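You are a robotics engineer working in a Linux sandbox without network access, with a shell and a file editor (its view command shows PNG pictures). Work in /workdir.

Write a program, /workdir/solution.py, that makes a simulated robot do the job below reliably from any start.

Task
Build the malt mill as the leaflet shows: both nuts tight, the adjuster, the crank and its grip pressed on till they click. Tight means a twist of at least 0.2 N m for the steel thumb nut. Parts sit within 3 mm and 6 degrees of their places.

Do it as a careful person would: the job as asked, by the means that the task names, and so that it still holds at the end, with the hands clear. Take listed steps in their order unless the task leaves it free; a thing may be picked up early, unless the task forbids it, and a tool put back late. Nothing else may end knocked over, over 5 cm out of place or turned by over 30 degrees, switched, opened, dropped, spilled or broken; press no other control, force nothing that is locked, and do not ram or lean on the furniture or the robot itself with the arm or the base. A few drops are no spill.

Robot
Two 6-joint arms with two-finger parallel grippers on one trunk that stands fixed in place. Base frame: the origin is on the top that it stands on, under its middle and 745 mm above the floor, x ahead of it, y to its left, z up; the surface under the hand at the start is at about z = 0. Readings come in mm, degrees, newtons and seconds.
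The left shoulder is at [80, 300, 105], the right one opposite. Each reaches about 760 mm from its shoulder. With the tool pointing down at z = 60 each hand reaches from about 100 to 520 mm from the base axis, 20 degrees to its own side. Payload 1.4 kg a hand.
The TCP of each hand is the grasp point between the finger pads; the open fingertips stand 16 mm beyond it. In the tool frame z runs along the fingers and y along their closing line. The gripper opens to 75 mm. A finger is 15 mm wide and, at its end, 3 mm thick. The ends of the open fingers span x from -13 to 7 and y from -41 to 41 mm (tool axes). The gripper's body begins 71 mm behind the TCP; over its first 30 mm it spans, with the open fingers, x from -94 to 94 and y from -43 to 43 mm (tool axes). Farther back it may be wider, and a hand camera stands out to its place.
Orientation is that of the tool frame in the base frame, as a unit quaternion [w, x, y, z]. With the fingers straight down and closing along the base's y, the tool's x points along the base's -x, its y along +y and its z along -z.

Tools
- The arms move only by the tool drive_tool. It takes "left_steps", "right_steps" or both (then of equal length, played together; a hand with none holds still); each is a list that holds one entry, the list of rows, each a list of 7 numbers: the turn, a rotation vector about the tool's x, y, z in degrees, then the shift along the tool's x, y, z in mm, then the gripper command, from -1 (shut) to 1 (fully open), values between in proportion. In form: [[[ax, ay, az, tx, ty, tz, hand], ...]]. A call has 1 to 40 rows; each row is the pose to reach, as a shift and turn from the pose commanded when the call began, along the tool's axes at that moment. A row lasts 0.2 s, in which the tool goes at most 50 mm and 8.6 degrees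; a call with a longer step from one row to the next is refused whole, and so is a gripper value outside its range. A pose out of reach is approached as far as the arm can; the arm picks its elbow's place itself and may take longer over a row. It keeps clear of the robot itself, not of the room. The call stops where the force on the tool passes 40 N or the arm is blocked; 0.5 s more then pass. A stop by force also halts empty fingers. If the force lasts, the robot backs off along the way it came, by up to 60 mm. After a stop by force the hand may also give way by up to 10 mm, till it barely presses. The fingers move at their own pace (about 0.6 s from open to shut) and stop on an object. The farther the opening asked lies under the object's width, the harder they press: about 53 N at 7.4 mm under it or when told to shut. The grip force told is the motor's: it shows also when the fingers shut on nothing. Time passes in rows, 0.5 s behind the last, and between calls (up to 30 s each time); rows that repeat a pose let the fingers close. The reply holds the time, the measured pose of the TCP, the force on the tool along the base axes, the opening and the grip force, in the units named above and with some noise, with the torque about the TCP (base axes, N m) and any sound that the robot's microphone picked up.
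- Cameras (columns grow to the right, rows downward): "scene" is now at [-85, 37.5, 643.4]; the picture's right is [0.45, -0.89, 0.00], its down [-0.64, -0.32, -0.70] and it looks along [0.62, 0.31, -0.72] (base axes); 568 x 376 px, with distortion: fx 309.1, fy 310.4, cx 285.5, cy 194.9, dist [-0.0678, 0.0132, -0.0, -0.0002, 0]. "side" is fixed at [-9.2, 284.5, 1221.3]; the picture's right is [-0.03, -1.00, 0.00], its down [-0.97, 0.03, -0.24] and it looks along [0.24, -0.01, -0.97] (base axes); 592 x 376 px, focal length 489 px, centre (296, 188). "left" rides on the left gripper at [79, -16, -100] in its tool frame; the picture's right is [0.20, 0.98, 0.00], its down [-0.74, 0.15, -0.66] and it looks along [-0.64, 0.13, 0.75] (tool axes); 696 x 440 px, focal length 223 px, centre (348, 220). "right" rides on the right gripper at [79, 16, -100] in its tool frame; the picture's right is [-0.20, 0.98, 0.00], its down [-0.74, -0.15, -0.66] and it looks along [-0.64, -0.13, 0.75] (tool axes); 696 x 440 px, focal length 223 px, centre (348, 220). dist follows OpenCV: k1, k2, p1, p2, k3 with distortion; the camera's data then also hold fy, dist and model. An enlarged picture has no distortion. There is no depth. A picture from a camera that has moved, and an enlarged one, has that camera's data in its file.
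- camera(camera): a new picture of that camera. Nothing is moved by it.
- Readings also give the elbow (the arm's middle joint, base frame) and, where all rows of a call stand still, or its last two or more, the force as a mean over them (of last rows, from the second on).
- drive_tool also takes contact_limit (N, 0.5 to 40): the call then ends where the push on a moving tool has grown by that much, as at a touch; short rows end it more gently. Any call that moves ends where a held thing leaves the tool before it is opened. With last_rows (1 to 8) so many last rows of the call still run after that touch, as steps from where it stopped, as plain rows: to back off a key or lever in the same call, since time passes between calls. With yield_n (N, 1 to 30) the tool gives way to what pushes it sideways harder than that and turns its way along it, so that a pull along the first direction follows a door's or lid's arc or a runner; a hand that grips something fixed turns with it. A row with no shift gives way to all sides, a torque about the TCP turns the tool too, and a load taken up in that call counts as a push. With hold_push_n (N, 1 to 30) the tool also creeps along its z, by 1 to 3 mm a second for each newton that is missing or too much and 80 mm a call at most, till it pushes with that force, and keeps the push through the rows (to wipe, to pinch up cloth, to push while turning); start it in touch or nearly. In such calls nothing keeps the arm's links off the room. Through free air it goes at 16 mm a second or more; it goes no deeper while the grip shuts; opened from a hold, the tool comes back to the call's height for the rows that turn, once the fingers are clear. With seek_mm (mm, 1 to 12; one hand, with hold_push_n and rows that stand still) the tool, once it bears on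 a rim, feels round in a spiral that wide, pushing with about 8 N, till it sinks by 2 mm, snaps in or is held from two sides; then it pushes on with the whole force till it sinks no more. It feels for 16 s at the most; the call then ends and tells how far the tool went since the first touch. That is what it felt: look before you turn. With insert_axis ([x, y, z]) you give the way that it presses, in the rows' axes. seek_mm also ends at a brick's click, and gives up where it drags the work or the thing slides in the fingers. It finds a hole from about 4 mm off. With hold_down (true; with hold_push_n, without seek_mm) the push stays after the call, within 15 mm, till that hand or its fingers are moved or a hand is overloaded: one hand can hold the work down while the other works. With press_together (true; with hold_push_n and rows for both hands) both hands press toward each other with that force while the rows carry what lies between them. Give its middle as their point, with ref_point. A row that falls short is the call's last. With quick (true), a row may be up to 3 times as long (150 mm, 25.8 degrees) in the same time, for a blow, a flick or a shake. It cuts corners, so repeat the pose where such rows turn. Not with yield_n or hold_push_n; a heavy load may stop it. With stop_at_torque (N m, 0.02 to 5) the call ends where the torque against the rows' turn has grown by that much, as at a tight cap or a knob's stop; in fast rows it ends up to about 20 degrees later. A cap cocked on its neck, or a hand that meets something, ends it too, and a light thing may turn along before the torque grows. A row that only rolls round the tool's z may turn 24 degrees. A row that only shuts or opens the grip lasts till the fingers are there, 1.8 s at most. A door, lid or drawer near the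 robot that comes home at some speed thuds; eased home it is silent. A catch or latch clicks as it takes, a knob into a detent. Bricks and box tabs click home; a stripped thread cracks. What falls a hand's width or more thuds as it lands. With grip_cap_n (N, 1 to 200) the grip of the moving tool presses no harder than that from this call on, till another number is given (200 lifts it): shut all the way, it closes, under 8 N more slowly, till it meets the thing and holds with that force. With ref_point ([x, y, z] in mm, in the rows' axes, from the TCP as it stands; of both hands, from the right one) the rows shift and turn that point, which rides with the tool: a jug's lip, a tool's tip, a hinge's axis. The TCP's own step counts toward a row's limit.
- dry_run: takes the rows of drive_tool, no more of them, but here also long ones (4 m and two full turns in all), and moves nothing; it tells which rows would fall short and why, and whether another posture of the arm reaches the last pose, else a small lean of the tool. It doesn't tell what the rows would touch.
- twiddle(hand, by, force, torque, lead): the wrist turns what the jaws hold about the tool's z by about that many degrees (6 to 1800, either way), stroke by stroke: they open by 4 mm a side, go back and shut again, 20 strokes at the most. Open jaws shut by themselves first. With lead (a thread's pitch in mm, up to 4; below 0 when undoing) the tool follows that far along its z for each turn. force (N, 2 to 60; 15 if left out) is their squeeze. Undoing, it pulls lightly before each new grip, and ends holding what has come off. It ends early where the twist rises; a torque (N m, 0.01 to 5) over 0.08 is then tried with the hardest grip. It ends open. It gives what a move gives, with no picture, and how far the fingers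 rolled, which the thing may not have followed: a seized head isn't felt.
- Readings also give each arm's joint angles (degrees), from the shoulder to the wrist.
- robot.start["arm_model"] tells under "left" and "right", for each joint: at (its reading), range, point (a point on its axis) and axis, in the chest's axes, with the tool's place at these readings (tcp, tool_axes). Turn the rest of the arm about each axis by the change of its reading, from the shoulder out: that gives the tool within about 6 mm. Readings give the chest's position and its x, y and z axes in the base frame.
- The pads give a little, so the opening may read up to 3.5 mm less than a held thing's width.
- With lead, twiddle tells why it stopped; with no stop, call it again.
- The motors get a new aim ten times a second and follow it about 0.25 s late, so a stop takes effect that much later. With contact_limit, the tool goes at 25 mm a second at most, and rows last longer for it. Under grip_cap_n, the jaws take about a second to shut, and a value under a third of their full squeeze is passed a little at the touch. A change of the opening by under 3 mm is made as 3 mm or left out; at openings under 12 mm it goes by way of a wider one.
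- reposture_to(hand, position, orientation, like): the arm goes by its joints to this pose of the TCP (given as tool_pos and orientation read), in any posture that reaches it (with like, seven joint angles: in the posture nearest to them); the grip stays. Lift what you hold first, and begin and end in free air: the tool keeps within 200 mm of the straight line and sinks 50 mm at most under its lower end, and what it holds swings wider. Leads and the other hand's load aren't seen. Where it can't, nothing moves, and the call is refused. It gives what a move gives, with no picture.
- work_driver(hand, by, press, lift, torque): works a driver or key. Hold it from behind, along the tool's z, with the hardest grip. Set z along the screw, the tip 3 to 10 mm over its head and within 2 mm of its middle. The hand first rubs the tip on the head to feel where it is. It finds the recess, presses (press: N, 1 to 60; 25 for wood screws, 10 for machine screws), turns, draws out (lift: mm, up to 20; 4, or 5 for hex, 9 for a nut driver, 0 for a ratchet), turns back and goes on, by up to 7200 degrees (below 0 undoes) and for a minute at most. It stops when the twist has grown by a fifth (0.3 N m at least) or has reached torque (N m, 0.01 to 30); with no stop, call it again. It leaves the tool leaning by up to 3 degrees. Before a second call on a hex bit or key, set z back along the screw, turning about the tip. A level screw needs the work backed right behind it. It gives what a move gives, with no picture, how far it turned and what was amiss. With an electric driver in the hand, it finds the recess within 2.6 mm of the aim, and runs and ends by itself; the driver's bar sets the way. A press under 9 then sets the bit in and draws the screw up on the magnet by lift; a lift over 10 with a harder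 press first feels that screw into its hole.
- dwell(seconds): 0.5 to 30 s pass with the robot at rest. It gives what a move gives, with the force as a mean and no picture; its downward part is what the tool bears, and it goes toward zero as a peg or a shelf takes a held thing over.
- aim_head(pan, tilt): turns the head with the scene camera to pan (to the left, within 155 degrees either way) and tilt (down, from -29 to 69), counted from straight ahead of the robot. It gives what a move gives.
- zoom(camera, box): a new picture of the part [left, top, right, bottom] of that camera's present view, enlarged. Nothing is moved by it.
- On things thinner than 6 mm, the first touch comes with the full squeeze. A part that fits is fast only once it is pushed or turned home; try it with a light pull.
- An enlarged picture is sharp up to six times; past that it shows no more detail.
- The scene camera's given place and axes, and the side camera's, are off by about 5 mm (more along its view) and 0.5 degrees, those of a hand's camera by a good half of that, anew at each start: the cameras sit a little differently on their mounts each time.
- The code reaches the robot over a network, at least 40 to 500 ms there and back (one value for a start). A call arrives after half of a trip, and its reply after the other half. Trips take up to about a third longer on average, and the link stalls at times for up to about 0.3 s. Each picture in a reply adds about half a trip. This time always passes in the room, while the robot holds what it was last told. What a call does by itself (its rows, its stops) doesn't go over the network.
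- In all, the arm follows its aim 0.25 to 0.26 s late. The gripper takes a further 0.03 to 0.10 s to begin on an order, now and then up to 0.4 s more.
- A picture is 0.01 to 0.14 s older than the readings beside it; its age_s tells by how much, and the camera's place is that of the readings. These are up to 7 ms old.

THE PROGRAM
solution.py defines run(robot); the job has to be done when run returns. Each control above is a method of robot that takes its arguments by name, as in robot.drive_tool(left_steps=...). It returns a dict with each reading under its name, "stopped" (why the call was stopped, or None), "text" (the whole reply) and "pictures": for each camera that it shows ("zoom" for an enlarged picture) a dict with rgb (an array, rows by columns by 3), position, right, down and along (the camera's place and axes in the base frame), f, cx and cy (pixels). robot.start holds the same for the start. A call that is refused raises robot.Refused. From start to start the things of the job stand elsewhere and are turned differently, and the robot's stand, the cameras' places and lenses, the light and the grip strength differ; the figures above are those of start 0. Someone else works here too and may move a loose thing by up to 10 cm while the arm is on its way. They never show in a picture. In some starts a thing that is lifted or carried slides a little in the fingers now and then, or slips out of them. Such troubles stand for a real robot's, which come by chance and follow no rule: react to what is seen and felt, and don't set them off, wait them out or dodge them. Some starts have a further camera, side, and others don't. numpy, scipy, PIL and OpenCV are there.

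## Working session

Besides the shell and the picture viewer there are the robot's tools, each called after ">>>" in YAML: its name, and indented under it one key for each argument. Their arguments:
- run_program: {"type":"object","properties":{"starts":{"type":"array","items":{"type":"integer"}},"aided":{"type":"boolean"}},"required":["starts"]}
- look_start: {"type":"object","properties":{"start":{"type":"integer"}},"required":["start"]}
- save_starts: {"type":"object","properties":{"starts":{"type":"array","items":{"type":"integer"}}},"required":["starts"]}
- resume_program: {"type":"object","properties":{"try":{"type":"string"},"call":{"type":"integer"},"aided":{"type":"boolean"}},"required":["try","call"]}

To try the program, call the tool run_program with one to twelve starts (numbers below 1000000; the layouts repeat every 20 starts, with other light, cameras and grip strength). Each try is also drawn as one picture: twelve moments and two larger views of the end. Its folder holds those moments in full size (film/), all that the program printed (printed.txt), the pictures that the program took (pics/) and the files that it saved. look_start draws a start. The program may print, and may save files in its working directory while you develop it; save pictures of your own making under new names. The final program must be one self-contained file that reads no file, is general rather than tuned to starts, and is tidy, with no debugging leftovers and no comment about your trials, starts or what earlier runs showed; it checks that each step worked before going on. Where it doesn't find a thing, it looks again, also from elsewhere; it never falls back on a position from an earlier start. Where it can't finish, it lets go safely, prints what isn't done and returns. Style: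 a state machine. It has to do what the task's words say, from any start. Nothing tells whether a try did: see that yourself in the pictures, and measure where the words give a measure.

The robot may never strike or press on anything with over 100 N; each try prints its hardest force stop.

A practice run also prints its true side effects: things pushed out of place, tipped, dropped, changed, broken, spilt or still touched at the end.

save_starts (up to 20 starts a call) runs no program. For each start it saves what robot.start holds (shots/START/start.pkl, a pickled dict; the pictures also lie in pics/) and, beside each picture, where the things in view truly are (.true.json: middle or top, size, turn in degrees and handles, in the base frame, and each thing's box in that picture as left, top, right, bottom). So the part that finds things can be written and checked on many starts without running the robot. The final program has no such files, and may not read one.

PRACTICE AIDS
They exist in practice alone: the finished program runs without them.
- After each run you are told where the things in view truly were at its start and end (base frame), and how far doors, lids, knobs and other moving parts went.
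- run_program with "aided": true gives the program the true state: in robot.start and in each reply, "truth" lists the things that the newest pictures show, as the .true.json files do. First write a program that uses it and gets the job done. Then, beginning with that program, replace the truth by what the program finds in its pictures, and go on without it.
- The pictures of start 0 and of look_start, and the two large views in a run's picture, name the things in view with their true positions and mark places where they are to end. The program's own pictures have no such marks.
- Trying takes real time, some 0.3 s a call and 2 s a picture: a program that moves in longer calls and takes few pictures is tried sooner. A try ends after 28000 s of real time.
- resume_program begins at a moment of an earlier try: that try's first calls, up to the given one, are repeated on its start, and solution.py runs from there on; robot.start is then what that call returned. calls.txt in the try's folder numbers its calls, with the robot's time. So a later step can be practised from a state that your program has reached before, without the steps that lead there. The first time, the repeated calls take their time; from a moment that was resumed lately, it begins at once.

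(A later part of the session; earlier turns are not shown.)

```bash
cd /workdir; cat src/g_room.py src/h_arm.py src/i_eye.py
```

```text
# ---------------------------------------------------------------- keeping clear of things

def finger_balls():
    """Balls (x, y, z, radius) that fill a finger whose inner face is y = 0."""
    balls = []
    for z in (14.5, 10, 5, -1, -8, -16, -25, -35, -47, -60):
        radius = np.interp(-z, [-14.5, 0, 20, 35, 50], [1.5, 2.8, 5, 8, 13])
        back = np.interp(-z, [-16, 0, 20, 35, 60], [-6, -18, -32, -55, -95]) + radius
        count = int((7.5 - radius - back) / max(4.5, 1.5 * radius)) + 2
        balls += [(x, radius, z, radius) for x in np.linspace(back, 7.5 - radius, count)]
    return np.array(balls)


FINGER_BALLS = finger_balls()
HAND_BALLS = np.array(
    [(x, y, -81, 13) for x in np.linspace(-86, -2, 6) for y in np.linspace(-34, 34, 5)]
    + [(-44, 0, -105, 35), (-44, 0, -130, 35), (-86, 0, -103, 24), (-44, 0, -166, 46), (87, -17, -110, 22)]
    + [(*point, 12) for point in np.linspace((-5, -2, -127), (70, -15, -109), 6)])
WRIST_BALLS = np.array([(50, 0, -74, 36), (73, 0, -74, 38), (45, 0, -30, 36)])
FOREARM_BALLS = np.array([(245, 0, 60, 50), (195, 0, 60, 40), (145, 0, 60, 40), (95, 0, 60, 40), (0, 0, 0, 55)])
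SHOULDER = Shape().lathe([(44, -105), (44, -45), (62, -45), (62, 0)]).box((0, 0, -98), (80, 204, 14))
UPPER_LINK = Shape().lathe([(46, -30), (46, UPPER_ARM)])
FAR = 40.0


def balls_around(shape):
    """Balls (x, y, z, radius) that roughly fill a shape."""
    balls = []
    for solid in shape.solids:
        radius = max(solid.half[0] if solid.is_round else solid.half.min(), 4)
        spans = np.maximum(solid.half - radius / 2, 0) * [not solid.is_round, not solid.is_round, 1]
        offsets = np.stack(grid(*[np.linspace(-span, span, int(2 * span / max(radius, 12)) + 1 + (span > 4))
                                  if span > 4 else [0] for span in spans]), 1)
        balls += [(*point, 1.15 * radius) for point in solid.centre + offsets]
    return np.array(balls)


class Room:
    """The things that the arm and what it holds must keep clear of."""

    def __init__(self):
        self.calibration, self.things, self.held = Calibration(), [], None
        self.random = np.random.default_rng(0)
        self.dislike = np.zeros((3, 3))  # weighs the tool's axes at random, so that a failed plan is not made again

    def without(self, part):
        return [thing for thing in self.things if thing is not part]

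    def balls(self, joints, opening, held):
        """The centres of the balls around the hand, its load and the forearm in each posture, and their radii."""
        shoulder, elbow, knuckle, _, tool = [self.calibration.foot @ frame for frame in link_frames(joints)]
        finger = FINGER_BALLS + [0, opening / 2, 0, 0]
        hand = [finger, finger * [1, -1, 1, 1], HAND_BALLS]
        if held:
            load = balls_around(held.kind.shape)
            hand.append(np.c_[apply(held.frame, load[:, :3]), load[:, 3]])
        hand = np.concatenate(hand)
        links = (tool, hand), (knuckle, WRIST_BALLS), (elbow, FOREARM_BALLS)
        centres = np.concatenate([apply(frame, balls[:, :3]) for frame, balls in links], 1)
        return centres, np.concatenate([balls[:, 3] for _, balls in links]), shoulder

    def gaps(self, joints, opening, held=None, things=None):
        """The least gap to the table, to the arm itself and to each thing, for each posture."""
        centres, radii, shoulder = self.balls(joints, opening, held)
        hand, hand_radii = centres[:, :-len(FOREARM_BALLS)], radii[:-len(FOREARM_BALLS)]
        gaps = [(centres[..., 2] - radii).min(1)]
        for shape, local in ((SHOULDER, hand - ARM_FOOT), (UPPER_LINK, apply(inverse(shoulder), hand))):
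            gaps.append((shape.distance(local) - hand_radii).min(1))
        lowest, highest = (centres - radii[:, None]).min(1) - FAR, (centres + radii[:, None]).max(1) + FAR
        for thing in self.things if things is None else things:
            corners, gap = thing.corners(), np.full(len(joints), FAR)
            near = np.all((lowest < corners.max(0)) & (highest > corners.min(0)), 1)
            if near.any():
                gap[near] = (thing.kind.shape.distance(apply(inverse(thing.frame), centres[near])) - radii).min(1)
            gaps.append(gap)
        return np.minimum(np.stack(gaps, 1), FAR)

    def clearance(self, joints, opening):
        return self.gaps(joints, opening, self.held).min(1)

    def way_out(self, tool, opening):
        """The postures along the best straight way from a tight pose of the tool into free space."""
        ways = [UP] + list(unit(apply(spins(45), [1, 0, 1]))) + list(unit(apply(spins(45), [1, 0, 0.2])))
        if not self.held:
            ways = [backing_way(tool), -tool[:3, 2]] + [unit(way - tool[:3, 1] * (way @ tool[:3, 1])) for way in ways]
        options, steps = [], np.arange(0, 121, 4.0)
        for rank, way in enumerate(ways):
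            path = self.calibration.solve(shift(np.outer(steps, way)) @ tool)
            path = path[:max(np.argmin(np.r_[joint_room(path - self.calibration.errors[0]), -1] > 0), 1)]
            gaps = self.gaps(path, opening, self.held)
            closer = np.cumsum(np.maximum(np.minimum(gaps[0], 3) - gaps, 0).sum(1))
            costs = 5 * closer + 2 * np.maximum(14 - gaps.min(1), 0) + 0.1 * np.abs(steps[:len(path)] - 32) + min(rank, 2)
            options.append((costs.min(), path[:costs.argmin() + 1]))
        path = min(options, key=lambda option: option[0])[1]
        return np.concatenate([path[:1], path])

    def route(self, start, goal, opening):
        """A fine chain of postures from start to goal, and the clearance along it."""
        nodes, legs = np.array([start, goal]), {}
        ends = self.clearance(nodes, opening)

        def tightest(a, b):
            if (a, b) not in legs:
                path = np.linspace(nodes[a], nodes[b], int(spans[a, b] / 9) + 2)
                gaps = self.clearance(path, opening)
                excused = (ends - 1 + 0.15 * length(landmarks(path)[:, None] - marks[None, :2]).max(-1)).min(1)
                legs[a, b] = path, gaps, gaps[gaps < excused].min(initial=FAR)
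            return legs[a, b][2]

        for attempt, margin in enumerate((10, 10, 9, 7, 6, 5, 4, 4)):
            marks = landmarks(nodes)
            spans = length(marks[:, None] - marks[None]).max(-1) + 25
            for _ in range(100):
                costs = spans * (1 + spans / 300 * (attempt > 1))
                for (a, b), (_, _, gap) in legs.items():
                    costs[a, b] = np.inf if gap < margin else spans[a, b]
                before = dijkstra(costs, indices=0, return_predecessors=True)[1]
                if before[1] < 0:
                    break
                chain = [1]
                while chain[0]:
                    chain.insert(0, before[chain[0]])
                pairs = list(zip(chain, chain[1:]))
                if all(tightest(a, b) >= margin for a, b in pairs):
                    return [np.concatenate([legs[pair][index] for pair in pairs]) for index in (0, 1)]
            nodes = np.concatenate([nodes, self.waypoints(start, goal, opening, 1 + attempt / 2)] + [
                self.climb(end, opening) for end, gap in zip(nodes, ends) if attempt % 2 and gap < 25])
        raise Trouble("no free way for the arm")

    def waypoints(self, start, goal, opening, width):
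        """Free postures above and around the straight way."""
        share = np.clip(self.random.uniform(-0.6, 1.6, (60, 1)), 0, 1)
        raised = self.random.uniform(0, 1, (60, 1)) * [0, -22, -14, 8, 0, 0] * width ** 0.5
        joints = start + share * (goal - start) + raised + self.random.normal(0, 1, (60, 6)) * [3, 3, 4, 8, 6, 8] * width
        joints = np.clip(joints, WORK_MIN + 5, WORK_MAX - 5)
        return joints[self.clearance(joints, opening) > 15][:16]

    def climb(self, joints, opening):
        """Postures that lead from a tight one up into free space."""
        chain = [joints]
        for _ in range(15):
            steps = self.random.normal([0, -0.7, -0.5, 0.3, 0, 0], [0.5, 1, 1, 1.5, 1.5, 1.5], (40, 6))
            tries = np.clip(chain[-1] + steps, WORK_MIN + 4, WORK_MAX - 4)
            worth = np.minimum(self.clearance(tries, opening), 25) + 0.3 * forward(tries)[:, 2, 3]
            chain.append(tries[worth.argmax()])
        return chain[3::3]


def landmarks(joints):
    """Points that tell how far the hand moves between postures."""
    return apply(forward(joints), [[0, 0, 40], [87, -17, -110], [-95, 0, -80], [-44, 0, -200]])


# ---------------------------------------------------------------- moving the arm

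OPEN, SHUT = 75.0, 0.0
FIRM, GENTLE = 200, 15  # caps on the grip's force


class Arm:
    """Drives the left arm by its true joint angles, making up for its give under a load."""

    def __init__(self, robot, room):
        self.robot, self.room, self.reply = robot, room, robot.start
        self.aim = self.reading = read_joints(robot.start)
        self.bias, self.ways = np.zeros(6), np.zeros(6)
        self.jaws, self.squeeze, self.load, self.clicks = OPEN, FIRM, Load(), 0
        self.target = self.joints

    @property
    def stance(self):
        return Stance(self.reading - BACKLASH * self.ways, sum(joint_torques(self.reading, self.load)))

    @property
    def joints(self):
        return self.room.calibration.joints(self.stance)

    @property
    def tool(self):
        return self.room.calibration.tool(self.joints)

    @property
    def width(self):
        return self.reply["left_grip_width"]

    @property
    def push(self):
        """The upward force on the tool."""
        return self.reply["left_wrist_force"][2]

    @property
    def twist(self):
        """The torque on the tool about the upright through the TCP."""
        return self.reply["left_wrist_torque"][2]

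    def call(self, control, **arguments):
        try:
            return getattr(self.robot, control)(**arguments)
        except self.robot.Refused as refusal:
            raise Trouble(f"the robot refuses: {refusal}") from refusal

    def move(self, control, **arguments):
        self.reply = self.call(control, **arguments)
        self.reading = read_joints(self.reply)
        self.clicks += "click" in self.reply["text"]

    def reset(self):
        """Gives the robot a known aim at the place where the arm stands."""
        self.aim = np.clip(self.reading - MOTOR_GIVE * joint_torques(self.reading, self.load)[1],
                           JOINT_MIN + 1, JOINT_MAX - 1)
        tool = forward(self.aim)
        orientation = np.roll(Rotation.from_matrix(tool[:3, :3]).as_quat(), 1)
        self.move("reposture_to", hand="left", position=tool[:3, 3].tolist(), orientation=orientation.tolist())
        self.target, self.bias = self.joints, np.zeros(6)

    def send(self, commands, jaws, quick):
        """Plays motor commands, one or more rows for each."""
        rows, last = [], self.aim
        for command, opening in zip(np.clip(commands, JOINT_MIN + 0.3, JOINT_MAX - 0.3), jaws):
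            step = to_twist(inverse(forward(last)) @ forward(command))
            count = int(max(length(step[:3]) / (24 if quick else 7.5), length(step[3:]) / 45)) + 1
            rows += [(joints, opening) for joints in np.linspace(last, command, count + 1)[1:]]
            last = command
        for first in range(0, len(rows), 40):
            back = inverse(forward(self.aim))
            steps = [[*to_twist(back @ forward(joints)).tolist(), 2 * float(opening) / OPEN - 1]
                     for joints, opening in rows[first:first + 40]]
            self.move("drive_tool", left_steps=[steps], grip_cap_n=self.squeeze, quick=quick)
            self.aim, self.jaws = rows[first + len(steps) - 1]
            if self.reply["stopped"]:
                self.aim, self.target = self.reading, self.joints
                raise Trouble(self.reply["stopped"])

    def play(self, path, load=None, jaws=None, quick=False):
        """Goes through the postures, one for each row, while the load changes evenly to the given one."""
        path, load = np.atleast_2d(path), load or self.load
        if np.isnan(path).any():
            raise Trouble("out of reach")
        for step in np.diff(path, axis=0, prepend=[self.target]):
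            self.ways = np.clip(self.ways + 5 * step, -1, 1)
        share = np.linspace(0, 1, len(path) + 1)[1:, None]
        commands = ((1 - share) * self.room.calibration.command(path, self.load)
                    + share * self.room.calibration.command(path, load))
        self.target, self.load = path[-1], load
        self.send(commands + self.bias, np.broadcast_to(self.jaws if jaws is None else jaws, len(path)), quick)

    def glide(self, path, clearance, fastest=45.0, **changes):
        """Follows a fine chain of postures, the slower the less room there is and the nearer its ends are."""
        steps = length(np.diff(landmarks(path), axis=0)).max(1) + 1e-6
        done = np.cumsum(steps) - steps / 2
        pace = np.minimum(4 + 0.8 * np.maximum(clearance, 0)[1:], 3 + 0.6 * np.minimum(done, steps.sum() - done))
        time = np.r_[0, np.cumsum(steps / np.minimum(pace, fastest))]
        times = np.r_[np.linspace(0, time[-1], int(time[-1]) + 2)[1:], time[-1]]
        self.play(np.stack([np.interp(times, time, angles) for angles in path.T], 1), **changes)

    def travel(self, goal, jaws=None):
        """Goes to a posture by a way that is clear of all things."""
        self.bias = np.zeros(6)
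        self.glide(*self.room.route(self.target, goal, max(self.width, jaws or 0)), jaws=jaws)

    def line(self, tool, count):
        """The postures along the straight line from the present target to a pose of the tool."""
        start = self.room.calibration.tool(self.target)
        twist = offset_from(tool, start)
        path = self.room.calibration.solve(np.array([nudge(start, twist * share) for share in np.linspace(0, 1, count)]))
        if np.isnan(path).any():
            raise Trouble("out of reach")
        return path

    def slide(self, tool, fastest=12.0, **changes):
        """Goes straight to a pose of the tool."""
        self.glide(self.line(tool, 20), np.full(20, FAR), fastest, **changes)

    def lag(self, point=(0, 0, 0)):
        """How far a point of the tool lies off its target."""
        return apply(self.tool - self.room.calibration.tool(self.target), point)

    def settle(self, point=(0, 0, 0)):
        """Works off what is left between the target and the place that a point of the tool has got to."""
        for _ in range(2):
            if length(self.lag(point)) < 1.1:
                break
            self.bias += 0.6 * (self.target - self.joints)
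            self.play([self.target] * 2)

    def set_jaws(self, opening, load=None):
        self.play([self.target] * 3, load, opening)


# ---------------------------------------------------------------- taking pictures

def take_view(arm, points):
    """An enlarged picture of the hand's camera that takes in the points."""
    calibration = arm.room.calibration
    local = apply(inverse(arm.tool @ calibration.mount), points)
    pixels = np.clip(local[:, :2] / np.maximum(local[:, 2:], 20) * FOCAL + PICTURE / 2, 0, PICTURE)
    half = PICTURE / 2 * np.clip((np.ptp(pixels, axis=0) / PICTURE).max(), 1 / 6, 1)
    middle = np.clip((pixels.min(0) + pixels.max(0)) / 2, half, PICTURE - half)
    box = np.round(np.r_[middle - half, middle + half]).astype(int).tolist()
    picture = arm.call("zoom", camera="left", box=box)["pictures"]["zoom"]
    axes = Rotation.from_matrix(np.c_[picture["right"], picture["down"], picture["along"]]).as_matrix()
    arm.reading = backward(pose(axes @ CAMERA_MOUNT[:3, :3].T, arm.reply["left_tool_pos"]))
    return View(picture, arm.stance, arm.width).place(calibration)


def share_in_view(calibration, tools, points, opening):
    """The share of the points that the camera has in its picture, past the gripper, in each pose of the tool."""
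    in_tool = apply(inverse(tools), points)
    local = apply(inverse(calibration.mount), in_tool)
    inside = np.all(np.abs(local[..., :2]) * FOCAL < local[..., 2:] * (PICTURE / 2 - 6), -1)
    hidden = gripper_hides(in_tool.reshape(-1, 3), calibration.mount[:3, 3], opening).reshape(inside.shape)
    return (inside & ~hidden).mean(1)


def viewpoints(room, points, distances, tilts, opening, above=0.0):
    """Free postures above a height in which the camera sees the points, and the way from them to the camera in each."""
    def draw(low, high):
        return room.random.uniform(low, high, 8000)

    sight = (shift(points.mean(0)) @ turn(2, draw(0, 360)) @ turn(1, draw(*tilts))
             @ shift(np.outer(draw(*distances), UP)) @ turn(0, 180) @ turn(2, draw(0, 360)))
    tools = sight @ turn(0, draw(-32, 15)) @ turn(1, draw(-42, 42)) @ inverse(room.calibration.mount)
    joints = room.calibration.solve(tools)
    usable = np.flatnonzero(joint_room(joints) > 7)
    if len(usable):
        seen = share_in_view(room.calibration, tools[usable], points, opening)
        usable = usable[seen >= min(np.quantile(seen, 0.7), 0.95)][:300]
        centres, radii, _ = room.balls(joints[usable], opening, room.held)
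        usable = usable[(room.clearance(joints[usable], opening) > 15) & ((centres[..., 2] - radii).min(1) > above)]
    return joints[usable], -sight[usable, :3, 2]


def patch(middle, reach):
    """Points that cover a level disc around the middle."""
    return middle + np.concatenate([apply(spins(30), [reach, 0, 0]), apply(spins(60), [reach / 2, 0, 0])])


def effort(joints, start):
    """How far the hand has to go from the start to each posture."""
    return length(landmarks(joints) - landmarks(start)).max(-1) + 0.5 * np.abs(joints - start).max(-1)


def around(point, reach):
    """The corners of a cube around the point."""
    return point + reach * np.stack(grid(*[(-1, 1)] * 3), 1)
```

```bash
cd /workdir; cat src/j_find.py src/k_plan.py
```

```text
# ---------------------------------------------------------------- calibrating on the mill's base

def level(place):
    """The pose of the base that stands on the mat at x, y and a heading."""
    return shift([*place[:2], MAT_TOP + MILL_FLOOR]) @ turn(2, place[2])


def laid_flat(view, image, corner, cell, counts):
    """A view's image laid onto the level plane of the corner, with its columns along x and its rows along y."""
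    lens = np.array([[view.focal, 0, view.centre[0]], [0, view.focal, view.centre[1]], [0, 0, 1]])
    to_pixels = lens @ view.camera[:3, :3].T @ np.c_[[cell, 0, 0], [0, cell, 0], corner - view.camera[:3, 3]]
    return cv2.warpPerspective(image, to_pixels, tuple(map(int, counts)), borderValue=[np.nan] * 3,
                               flags=cv2.INTER_LINEAR | cv2.WARP_INVERSE_MAP)


def spot_base(view, middle):
    """The pose of the base, found from its red plate, or None."""
    corner = np.r_[middle[:2] - 300, MAT_TOP + MILL_FLOOR]
    red, green, blue = np.moveaxis(np.nan_to_num(laid_flat(view, view.smooth, corner, 2, (300, 300))), -1, 0)
    mask = (red > 1.12 * green + 8) & (green - blue < 0.45 * (red - green))
    mask = cv2.morphologyEx(mask.astype(np.uint8), cv2.MORPH_OPEN, np.ones((3, 3)))
    fits = []
    for contour in cv2.findContours(mask, cv2.RETR_EXTERNAL, cv2.CHAIN_APPROX_NONE)[0]:
        centre, sides, angle = cv2.minAreaRect(contour)
        if 50 < max(sides) < 110 and 18 < min(sides) < 45:
            angle = (angle + 90 * (sides[1] > sides[0])) % 180
            guess = level([*corner[:2] + 2 * np.array(centre), angle])
            fits.append(sight_base(view, guess, 18))
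    best = max(fits, key=lambda fit: fit.support, default=None)
    return best.frame if best and best.support > 0.45 else None


def sight_base(view, guess, reach):
    """Fits the base to one picture, in which it may lie off the guess by the reach."""
    frame = best_of(BASE.shape, displaced(guess, reach, 3, (-4, -2, 0, 2, 4)), [view], 3)[0]
    frame = refine(BASE.shape, frame, [view], [2, 2, 4, 15, 15, 15], (5, 3.5, 2)).frame
    frame = best_of(BASE.shape, tipped(frame, 7, 0.7), [view], 1.5)[0]
    return refine(BASE.shape, frame, [view], [4, 4, 4, 15, 15, 15], (2, 1.2, 0.8, 0.5, 0.3))


def calibrate(sightings):
    """The calibration and the pose of the base that best explain the sightings: (stance, base as the camera saw it)."""
    stances, seen = zip(*sightings)
    stance = Stance(np.array([s.joints for s in stances]), np.array([s.torques for s in stances]))
    count = len(Calibration.SPREAD)

    def bases(calibration):
        return calibration.tool(calibration.joints(stance)) @ calibration.mount @ np.array(seen)

    def misses(unknowns):
        found, base = bases(Calibration.from_deviations(unknowns[:count])), level(unknowns[count:])
        turns = Rotation.from_matrix(found[:, :3, :3] @ base[:3, :3].T).as_rotvec(degrees=True)
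        errors = np.c_[turns / 0.1, (found[:, :3, 3] - base[:3, 3]) / 0.4].ravel()
        return np.r_[unknowns[:count], errors / (1 + (errors / 3) ** 2) ** 0.25]

    first = bases(Calibration())[0]
    unknowns = least_squares(misses, np.r_[np.zeros(count), first[:2, 3], heading(first[:3, 0])], method="lm").x
    return Calibration.from_deviations(unknowns[:count]), level(unknowns[count:])


# ---------------------------------------------------------------- finding the loose parts

CELL = 2.0


@dataclass
class Find:
    thing: Thing
    score: float


def ranked(finds):
    return sorted(finds, key=lambda find: -find.score)


def colour_misses(seen, colour):
    """How the seen colours differ from a colour in tint and brightness, each in its usual spread."""
    red, green, blue = np.moveaxis(np.log(np.add(seen, 4) / np.add(colour, 4)), -1, 0)
    return np.stack([(red - green) / 0.08, (blue - green) / 0.11, green / 0.35], -1)


class Sweep:
    """What several views show together on level planes over an area, apart from the known things."""

    def __init__(self, views, low, high, known, floors):
        self.views, self.low, self.known, self.floors = views, np.array(low[:2]), known, np.array(floors)
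        self.counts = np.array([fft.next_fast_len(int(span / CELL)) for span in np.subtract(high, low)[:2]])
        self.images, self.planes = [self.masked(view) for view in views], {}

    def masked(self, view):
        """The view's image, with NaN on the known parts, on what is kept out of, and along the fixtures' edges."""
        shown = view.behind([thing for thing in self.known if thing.kind in PARTS]).shows(view.level_points(0), 0)
        shown &= view.behind([thing for thing in self.known if thing.is_block]).shows(view.level_points(45), 0)
        shown = shown.reshape(-1, len(np.arange(2, view.size[0], 4))).astype(np.float32)
        shown = cv2.resize(shown, tuple(map(int, view.size)))
        for thing in self.known:
            if thing.kind in (BENCH, BASE):
                for pixel in view.outline(thing.kind.shape, thing.frame, 1.5)[1]:
                    cv2.circle(shown, tuple(map(int, np.round(pixel))), 2, 0, -1)
        return np.where(shown[..., None] > 0.9, view.smooth, np.nan)

    def plane(self, height):
        """The spectrum of the edges and the colours on the plane at a height."""
        if height not in self.planes:
            edges, weights = np.zeros(self.counts[::-1], np.complex64), np.full(self.counts[::-1], 0.01)
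            colours = np.zeros((*weights.shape, 3))
            for view, image in zip(self.views, self.images):
                nadir, above = (view.camera[:2, 3] - self.low) / CELL, (view.camera[2, 3] - height) / CELL
                first, last = [np.clip(nadir + side * 1.2 * above, 0, self.counts).astype(int) for side in (-1, 1)]
                if np.all(last - first > 4):
                    corner = np.r_[self.low + (first - 0.25) * CELL, height]
                    flat = cv2.resize(laid_flat(view, image, corner, CELL / 2, 2 * (last - first)), None, fx=0.5, fy=0.5)
                    seen, window = edge_field(flat, 2 + view.grain), np.s_[first[1]:last[1], first[0]:last[0]]
                    rows, columns = np.ogrid[window]
                    slant = ((columns - nadir[0]) ** 2 + (rows - nadir[1]) ** 2) / above ** 2
                    weight = np.isfinite(seen) / (1 + slant) ** 6
                    edges[window] += np.nan_to_num(seen) * weight
                    colours[window] += np.nan_to_num(flat) * weight[..., None]
                    weights[window] += weight
            self.planes[height] = (fft.fft2((edges / weights).astype(np.complex64)),
                                   np.uint8(colours / np.maximum(weights - 0.01, 1e-6)[..., None]))
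        return self.planes[height]

    def hunches(self, kind):
        """The poses in which the part, as seen from above, fits the edges and the colours best."""
        found = []
        for turns in kind.lies:
            points, ways, face, height = from_above(kind, turns)
            spectra, colours = map(np.array, zip(*[self.plane(4 * round((floor + height) / 4)) for floor in self.floors]))
            best, best_yaw = np.zeros((2, *spectra.shape), np.float32)
            for yaw in [0] if kind.is_round and turns[1] % 180 == 0 else np.arange(0, 360, 650 / kind.shape.size):
                rotation, template = turn(2, yaw)[:2, :2], np.zeros(spectra.shape[1:], np.complex64)
                columns, rows = np.round(points @ rotation.T / CELL).astype(int).T
                np.add.at(template, (rows, columns), -doubled(ways @ rotation.T) / (len(points) + 15))
                scores = fft.ifft2(spectra * fft.fft2(template).conj()).real
                best_yaw[scores > best] = yaw
                np.maximum(best, scores, out=best)
            peaks = levels, rows, columns = np.nonzero((best == ndimage.maximum_filter(best, (3, 7, 7))) & (best > 0.15))
            places = shift(np.c_[self.low + CELL * np.c_[columns, rows], self.floors[levels]]) @ turn(2, best_yaw[peaks])
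            cells = np.clip(np.round((apply(places, face)[..., :2] - self.low) / CELL), 0, self.counts - 1).astype(int)
            seen = np.median(colours[levels[:, None], cells[..., 1], cells[..., 0]], 1)
            scores = best[peaks] - 0.07 * np.maximum(length(colour_misses(seen, kind.colour)) - 1.5, 0)
            resting = kind.resting(turns)
            found += [Find(Thing(kind, places[i] @ resting), scores[i]) for i in np.argsort(-scores)[:200]]
        return ranked(found)


@cache
def from_above(kind, turns):
    """What shows a resting part from above: points and directions of edges, points on its face, their usual height."""
    frame = kind.resting(turns)
    eye = apply(inverse(frame), 320 * UP)
    points, ways = kind.shape.edges(eye, 1.5, True)
    clear = ~kind.shape.hides(points, eye, -0.05)
    points, ways = apply(frame, points[clear]), ways[clear] @ frame[:3, :3].T
    height = np.median(points[:, 2])
    plain = (np.abs(points[:, 2] - height) < 20) & (np.abs(ways[:, 2]) < 0.8)
    face = apply(frame, kind.shape.skin[~kind.shape.hides(kind.shape.skin, eye)])
    return points[plain, :2], unit(ways[plain, :2]), face[::len(face) // 40 + 1] * [0.9, 0.9, 1], height


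def views_of(thing, views, others, count=4):
    """The views that show most of the thing, and largest."""
    middle, points = thing.middle(), thing.skin()[::7]
    views = [view for view in views if np.all(np.abs(view.project(middle) / view.size - 0.5) < 0.5)]
    worth = np.array([view.shows(points).mean() ** 4 / view.mm_per_pixel(middle) for view in views])
    best = np.argsort(-worth)[:count]
    return [views[index].among(others, thing) for index in best if worth[index] > 0.2 * worth.max()]


def off_colour(thing, views):
    """How unlike its kind the body and the tip of the thing are coloured in the views; up to 2 is usual."""
    samples, tip = [view.colours(thing) for view in views], thing.kind.tip
    start = tip[0] if tip else np.inf
    bodies = [np.median(seen[heights < start], 0) for heights, seen in samples if np.sum(heights < start) > 3]
    tips = [np.quantile(length(colour_misses(seen[heights >= start], tip[1])), 0.25)
            for heights, seen in samples if np.sum(heights >= start) > 3]
    return length(np.median(colour_misses(bodies, thing.kind.colour), 0)) if bodies else 9.0, min(tips, default=0.0)


def home_in(thing, views, supports):
    """Fits a resting part that lies within some mm and degrees of its guessed pose; a true one scores above 0.5."""
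    kind = thing.kind
    shape, frame = Shape().add(kind.shape, -kind.middle), thing.frame @ shift(kind.middle)
    lean = 5 if abs(frame[2, 2]) < 0.99 or not kind.is_round else 1
    frame = best_of(shape, np.concatenate([displaced(shift(height * UP) @ frame, 4.5, 1.5, (-3, 0, 3))
                                           for height in ((-4, -2, 0) if lean > 1 else (0,))]), views, 2)[0]
    if lean > 1:
        frame = best_of(shape, tipped(frame, 16, 2), views, 2)[0]
    fit = refine(shape, frame, views, [lean, lean, 5, 3, 3, 1.5], (2.0, 1.2, 0.8, 0.5))
    thing = Thing(kind, fit.frame @ shift(-kind.middle))
    body, tip = off_colour(thing, views)
    return Find(thing, fit.support + 0.5 * best_of(shape, fit.frame[None], views, 1)[1] - 0.15 * max(body - 2, 0)
                - np.clip(0.07 * (tip - 2), 0, 0.3) - np.clip(0.04 * (abs(thing.gap(supports)) - 2), 0, 0.25))


def twins(thing):
    """What the thing is easily mistaken for: the other roller, itself end for end or, if small, lying in any way."""
    kind, band = thing.kind, thing.kind.bands[0]
    if kind.shape.size < 45:
        return [Thing(kind, shift(thing.middle() - apply(frame, kind.middle)) @ frame) for turns in kind.lies
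                for frame in spins(24 if turns[1] % 180 else 360) @ kind.resting(turns)]
    if kind in (TUBE, PLATE):
        return []
    middle = (0, 0, (band.low + band.high) / 2) if kind.is_round else (CRANK_ARM / 2, 0, 28)
    frames = [thing.frame @ shift(middle) @ turn(axis, 180) @ shift(np.negative(middle))
              for axis in ((0,) if kind.is_round else (0, 1, 2))]
    kinds = ROLLERS if kind in ROLLERS else (kind,)
    return [Thing(kind, frame) for kind in kinds for frame in frames] + [
        Thing(other, thing.frame) for other in kinds if other is not kind]


def glance(thing, views, reach=4.5):
    """The thing moved within the reach to where it agrees best with the views, and how well."""
    yaws = 3 * np.arange(-(reach // 4), reach // 4 + 1)
    frame = best_of(thing.kind.shape, displaced(thing.frame, reach, 1.5, yaws), views, 2)[0]
    frame, agreement = best_of(thing.kind.shape, displaced(frame, 1.5, 0.75), views, 1)
    return Find(Thing(thing.kind, frame), agreement)


def identify(thing, views, supports):
    """The best fit of a guessed part or of one of its twins."""
    finds = [home_in(thing, views, supports)]
    if finds[0].score > 0.15:
        others = ranked(glance(twin.dropped(supports), views) for twin in twins(finds[0].thing))
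        finds += [home_in(other.thing, views, supports) for other in others[:3]]
    return ranked(finds)[0]


def finds_of(kind, tries, sweep, spent):
    """Follows up the best hunches for a kind, except for those near to a spent one."""
    leads, finds = [], []
    for hunch in sweep.hunches(kind):
        if any(other.distance(hunch.thing.middle()) < 4 for other in sweep.known if other.is_block):
            continue
        thing = hunch.thing.dropped(sweep.known)
        if abs(thing.middle() - hunch.thing.middle())[2] < 18 and not any(map(thing.resembles, spent)):
            views = views_of(thing, sweep.views, sweep.known)
            if views:
                promise = hunch.score + glance(thing, views).score - 0.1 * max(off_colour(thing, views)[0], 1.5)
                leads.append((promise, thing, views))
        if len(leads) >= 5 * tries:
            break
    for _, thing, views in sorted(leads, key=lambda lead: -lead[0])[:tries]:
        if not any(find.score > 0.85 and find.thing.distance(thing.middle()) < 0 for find in finds):
            finds.append(identify(thing, views, sweep.known))
    return finds


def find_parts(wanted, sweep, spent=(), patience=3):
    """The likeliest parts of the wanted kinds (a list, with repeats) that the sweep shows."""
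    finds, parts = [], []
    for kind in dict.fromkeys(wanted):
        finds += finds_of(kind, patience + 2 * wanted.count(kind), sweep, spent)
    for find in ranked(finds):
        thing, solid = find.thing, [thing for thing in sweep.known if not thing.is_block]
        if (find.score > 0.3 and sum(part.thing.kind is thing.kind for part in parts) < wanted.count(thing.kind)
                and not any(map(thing.overlaps, solid + [part.thing for part in parts]))
                and not any(map(thing.resembles, spent))):
            parts.append(find)
    return parts


# ---------------------------------------------------------------- choosing grasps

FINGER_FACE = np.array([[1, 0, 6.5], [0, 1, 16], [-0.85, 0.53, 13.9], [0, -1, 14]])  # a x + b z <= c
LIFT = 25.0
PAD_POINTS = np.array([[0, 0, 13], [-0.5, 0, 10], [-1.5, 0, 6], [-3, 0, 0]])


@dataclass
class Grasp:
    frame: np.ndarray  # the tool in the part's frame
    width: float
    flaw: float


@cache
def grasps_of(kind):
    """The grasps that hold a part, each with a figure for how poorly."""
    grasps = []
    for band in kind.bands:
        heights = np.linspace(band.low + 2, band.high - 2, int(np.sqrt(band.high - band.low)) + 2)
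        height, tilt, point, side = grid(heights, np.arange(-180, 180, 10), range(len(PAD_POINTS)),
                                         [0] if kind.is_round else [0, 180])
        frames = turn(2, side) @ shift(np.outer(height, UP)) @ turn(1, 180 + tilt) @ shift(-PAD_POINTS[point])
        along = np.arange(band.low + 0.25, band.high, 0.5)
        touch = np.all(apply(inverse(frames), np.outer(along, UP))[..., ::2] @ FINGER_FACE[:, :2].T < FINGER_FACE[:, 2], -1)
        chord = touch.sum(1) / 2 + 0.1
        lever = length(apply(band.frame, np.outer(touch @ along / (2 * chord), UP)) - kind.centre)
        flaws = 25 / chord + kind.weight * lever / chord / 3 + 0.15 * np.maximum(PAD_POINTS[point, 2] - 6, 0)
        frames, finger = band.frame @ frames, FINGER_BALLS + [0, band.width / 2 + 0.5, 0, 0]
        balls = np.concatenate([finger, finger * [1, -1, 1, 1], HAND_BALLS + [0, 0, 0, 3], [[*CAMERA_MOUNT[:3, 3], 32]]])
        free = np.all(kind.shape.distance(apply(frames, balls[:, :3])) > balls[:, 3], 1)
        grasps += [Grasp(frames[i], band.width, flaws[i]) for i in np.flatnonzero(free & (chord > 4.5))]
    return grasps


@dataclass
class Spot:
    """Where a part is taken or left: poses that are all as good, its way up from there, and how hard it is pressed.

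    Near the top of its way the part may lean (a rotation vector), so that the wrist reaches that high.
    """
    frames: np.ndarray
    rise: float
    push: float = 0.0
    lean: np.ndarray = field(default_factory=lambda: np.zeros(3))

    def lift(self, height):
        """The move that takes the part this far up its way."""
        origin = self.frames[0, :3, 3]
        share = np.clip(1 - (self.rise - height) / 28, 0, 1)
        return from_twist(np.r_[share * self.lean, origin + height * UP]) @ shift(-origin)


def alike(thing, step=12):
    """The poses in which a part is the same as in its own."""
    kind, frames = thing.kind, thing.frame[None]
    if kind.reversible:
        frames = np.concatenate([frames, frames @ shift(kind.centre) @ turn(0, 180) @ shift(np.negative(kind.centre))])
    turns = spins(step if kind.is_round else 180 if kind is PLATE else 360)
    return (frames[:, None] @ turns).reshape(-1, 4, 4)


def backing_way(tools):
    """The way in which open fingers leave a part: between upwards and backwards, but not sideways."""
    across = tools[..., :3, 1]
    return unit(unit(UP - across * across[..., 2:]) - tools[..., :3, 2])


def strain(calibration, tools, push=0.0):
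    """The posture for each pose of the tool, and how awkward it is; infinite where the joints do not get there."""
    joints = calibration.solve(tools)
    room = joint_room(joints - calibration.errors[0])
    if push:
        room[room > 0] = np.minimum(room[room > 0], joint_room(calibration.command(joints[room > 0], Load(push * UP))))
    return joints, np.where(room > 2, 12 / np.maximum(room, 2), np.inf)


def hardships(room, spot, grasps, others, slack):
    """For each grasp, how hard it is at its best on the spot, and the part's pose for that."""
    tools = spot.frames[None] @ np.array([grasp.frame for grasp in grasps])[:, None]
    stages = [tools, shift(25 * backing_way(tools)) @ tools]
    stages += [spot.lift(height) @ tools for height in np.arange(spot.rise, 10, -20)]
    postures, costs = zip(*[strain(room.calibration, stage, spot.push * (stage is tools)) for stage in stages])
    costs, widths = np.max(costs, 0), np.array([grasp.width for grasp in grasps])
    costs[apply(tools, HAND_BALLS[::4, :3])[..., 2].min(-1) < 12] = np.inf
    worst = np.zeros(costs.shape)
    for joints in postures:
        for width in set(widths):
            rows, columns = np.nonzero(np.isfinite(costs + worst) & (widths == width)[:, None])
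            for first in range(0, len(rows), 500):
                some = rows[first:first + 500], columns[first:first + 500]
                gaps = room.gaps(joints[some], width + 2 * slack, things=others).min(1)
                worst[some] = np.maximum(worst[some], np.where(gaps > 0.8, 10 / (np.abs(gaps) + 1), np.inf))
    costs += worst + (spot.push > 15) * 0.3 * length(np.array([grasp.frame[:2, 3] for grasp in grasps]))[:, None]
    costs += np.maximum(np.sum(tools[..., :3, :3] * room.dislike, (-1, -2)), 0)
    return costs.min(1), spot.frames[costs.argmin(1)]


@dataclass
class Plan:
    """How a part is moved: the grasp, how wide the fingers open, its poses before and after, and its way up."""
    cost: float
    grasp: Grasp
    opening: float
    source: np.ndarray
    target: np.ndarray
    spot: Spot
    rise: float = LIFT


def free_place(room, bench, part):
    """The place on the mat with most room around it, well within the arm's reach."""
    x, y = grid(np.arange(-100, 81, 20), np.arange(-300, 301, 20))
    places = apply(bench.frame, np.c_[x, y, np.full(len(x), MAT_TOP)])
    spaces = [thing.distance(places + 5 * UP) for thing in room.things if thing not in (part, bench)]
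    spaces += [length(places - apply(bench.frame, fixture)) - 30 for fixture in (*STANDS, CRANK_REST, (100, 0, MAT_TOP))]
    worth = np.minimum(np.min(spaces, 0), 130) - 0.3 * np.abs(length((places - ARM_FOOT)[:, :2]) - 330)
    return places[worth.argmax()]


def stages_of(room, bench, part):
    """The spots on the mat where a part may be put down."""
    place, kind = free_place(room, bench, part), part.kind
    return [Spot(alike(Thing(kind, shift(place + UP) @ turn(2, yaw) @ kind.resting(turns)), 90), LIFT)
            for turns in kind.stages for yaw in range(0, 360, 30)]


def anywhere(room, bench, part):
    """All spots on the mat as one."""
    return Spot(np.concatenate([spot.frames for spot in stages_of(room, bench, part)]), LIFT)


def anyhow(room, bench, part):
    """Spots over the mat for a part that keeps its present lean, from touching it to a little above."""
    low = shift([*-part.middle()[:2], -part.skin()[:, 2].min()]) @ part.frame
    return [Spot(shift(free_place(room, bench, part) + height * UP) @ spins(15) @ low, LIFT) for height in (1, 12, 24)]


def plan_move(room, bench, part, goal, rise=LIFT):
    """The first move on a part's easiest way to its goal, which may lead over the mat to grasp it anew, or None."""
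    kind, others = part.kind, room.without(part)
    grasps, plans = grasps_of(kind), []
    flaws = np.array([grasp.flaw for grasp in grasps])
    spots = [Spot(alike(part), rise), goal] + stages_of(room, bench, part)
    for slack in (5, 2.5):
        table = []
        for count in (2, len(spots)):
            table += [hardships(room, spot, grasps, others, slack) for spot in spots[len(table):count]]
            costs = np.array([cost for cost, _ in table])
            moves = costs[:, None] + costs[None] + flaws + 10 / slack
            totals, before = dijkstra(moves.min(-1) + 5 + 2 * kind.weight, indices=1, return_predecessors=True)
            if np.isfinite(totals[0]):
                best, after = moves[0, before[0]].argmin(), before[0]
                plans.append(Plan(totals[0], grasps[best], grasps[best].width + 2 * slack, table[0][1][best],
                                  table[after][1][best], spots[after], rise))
                if totals[0] - 2 * kind.weight < (25 if count == 2 else 55):
                    return plans[-1]
    return min(plans, key=lambda plan: plan.cost, default=None)


def goal_of(step, base):
    """The spot where the hand leaves the part of a step."""
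    seat = Thing(step.kind, base.frame @ shift(np.add(step.seat, step.drop * UP)))
    outward = unit((seat.middle() - ARM_FOOT) * [1, 1, 0])
    return Spot(alike(seat), step.entry - step.drop + 5, step.push, step.lean * np.cross(outward, UP))


STROKE_OPENING, FINGERTIP = 33.0, np.array([0, 0, 16.0])


def plan_strokes(room, nut, seat):
    """The grasp with which a nut can be turned farthest on its way to its seat, and the first and last angle of that."""
    others, options = room.without(nut), []
    turns = turn(2, np.arange(0, -360, -5))
    for grasp in grasps_of(NUT):
        if grasp.frame[2, 2] < -0.5 and grasp.flaw < 4:
            free = np.ones(len(turns), bool)
            for height in (0, 8):
                joints, costs = strain(room.calibration, seat @ shift(height * UP) @ turns @ grasp.frame)
                free &= costs < 3
                if free.any():
                    free[free] = room.gaps(joints[free], STROKE_OPENING, things=others).min(1) > 3
            reaches = [np.argmin(np.roll(free, -first)) for first in range(len(free))]
            first, reach = -5.0 * np.argmax(reaches), 5.0 * (max(reaches) - 1)
            options.append((reach - 15 * grasp.flaw + room.random.normal(0, 3), grasp, first, first - reach))
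    _, grasp, first, last = max(options, key=lambda option: option[0])
    if first - last < 30:
        raise Trouble("no room to turn the nut")
    return grasp, first, last


def plan_poke(room, points):
    """The pose of the tool in which the shut fingertips press best from above on one of the points."""
    point, yaw, tilt = grid(range(len(points)), np.arange(0, 360, 10), np.arange(-60, 61, 5))
    tools = shift(points[point]) @ turn(2, yaw) @ turn(1, 180 + tilt) @ shift(-FINGERTIP)
    joints, costs = strain(room.calibration, shift(15 * UP) @ tools)
    costs += strain(room.calibration, tools, CLICK_PUSH)[1] + 0.05 * np.abs(tilt)
    usable = np.flatnonzero(np.isfinite(costs))
    gaps = room.gaps(joints[usable], SHUT).min(1)
    if not np.any(gaps > 1):
        raise Trouble("no way to press on the part")
    return tools[usable[np.argmin(costs[usable] + 30 / np.maximum(gaps, 0.1))]]
```

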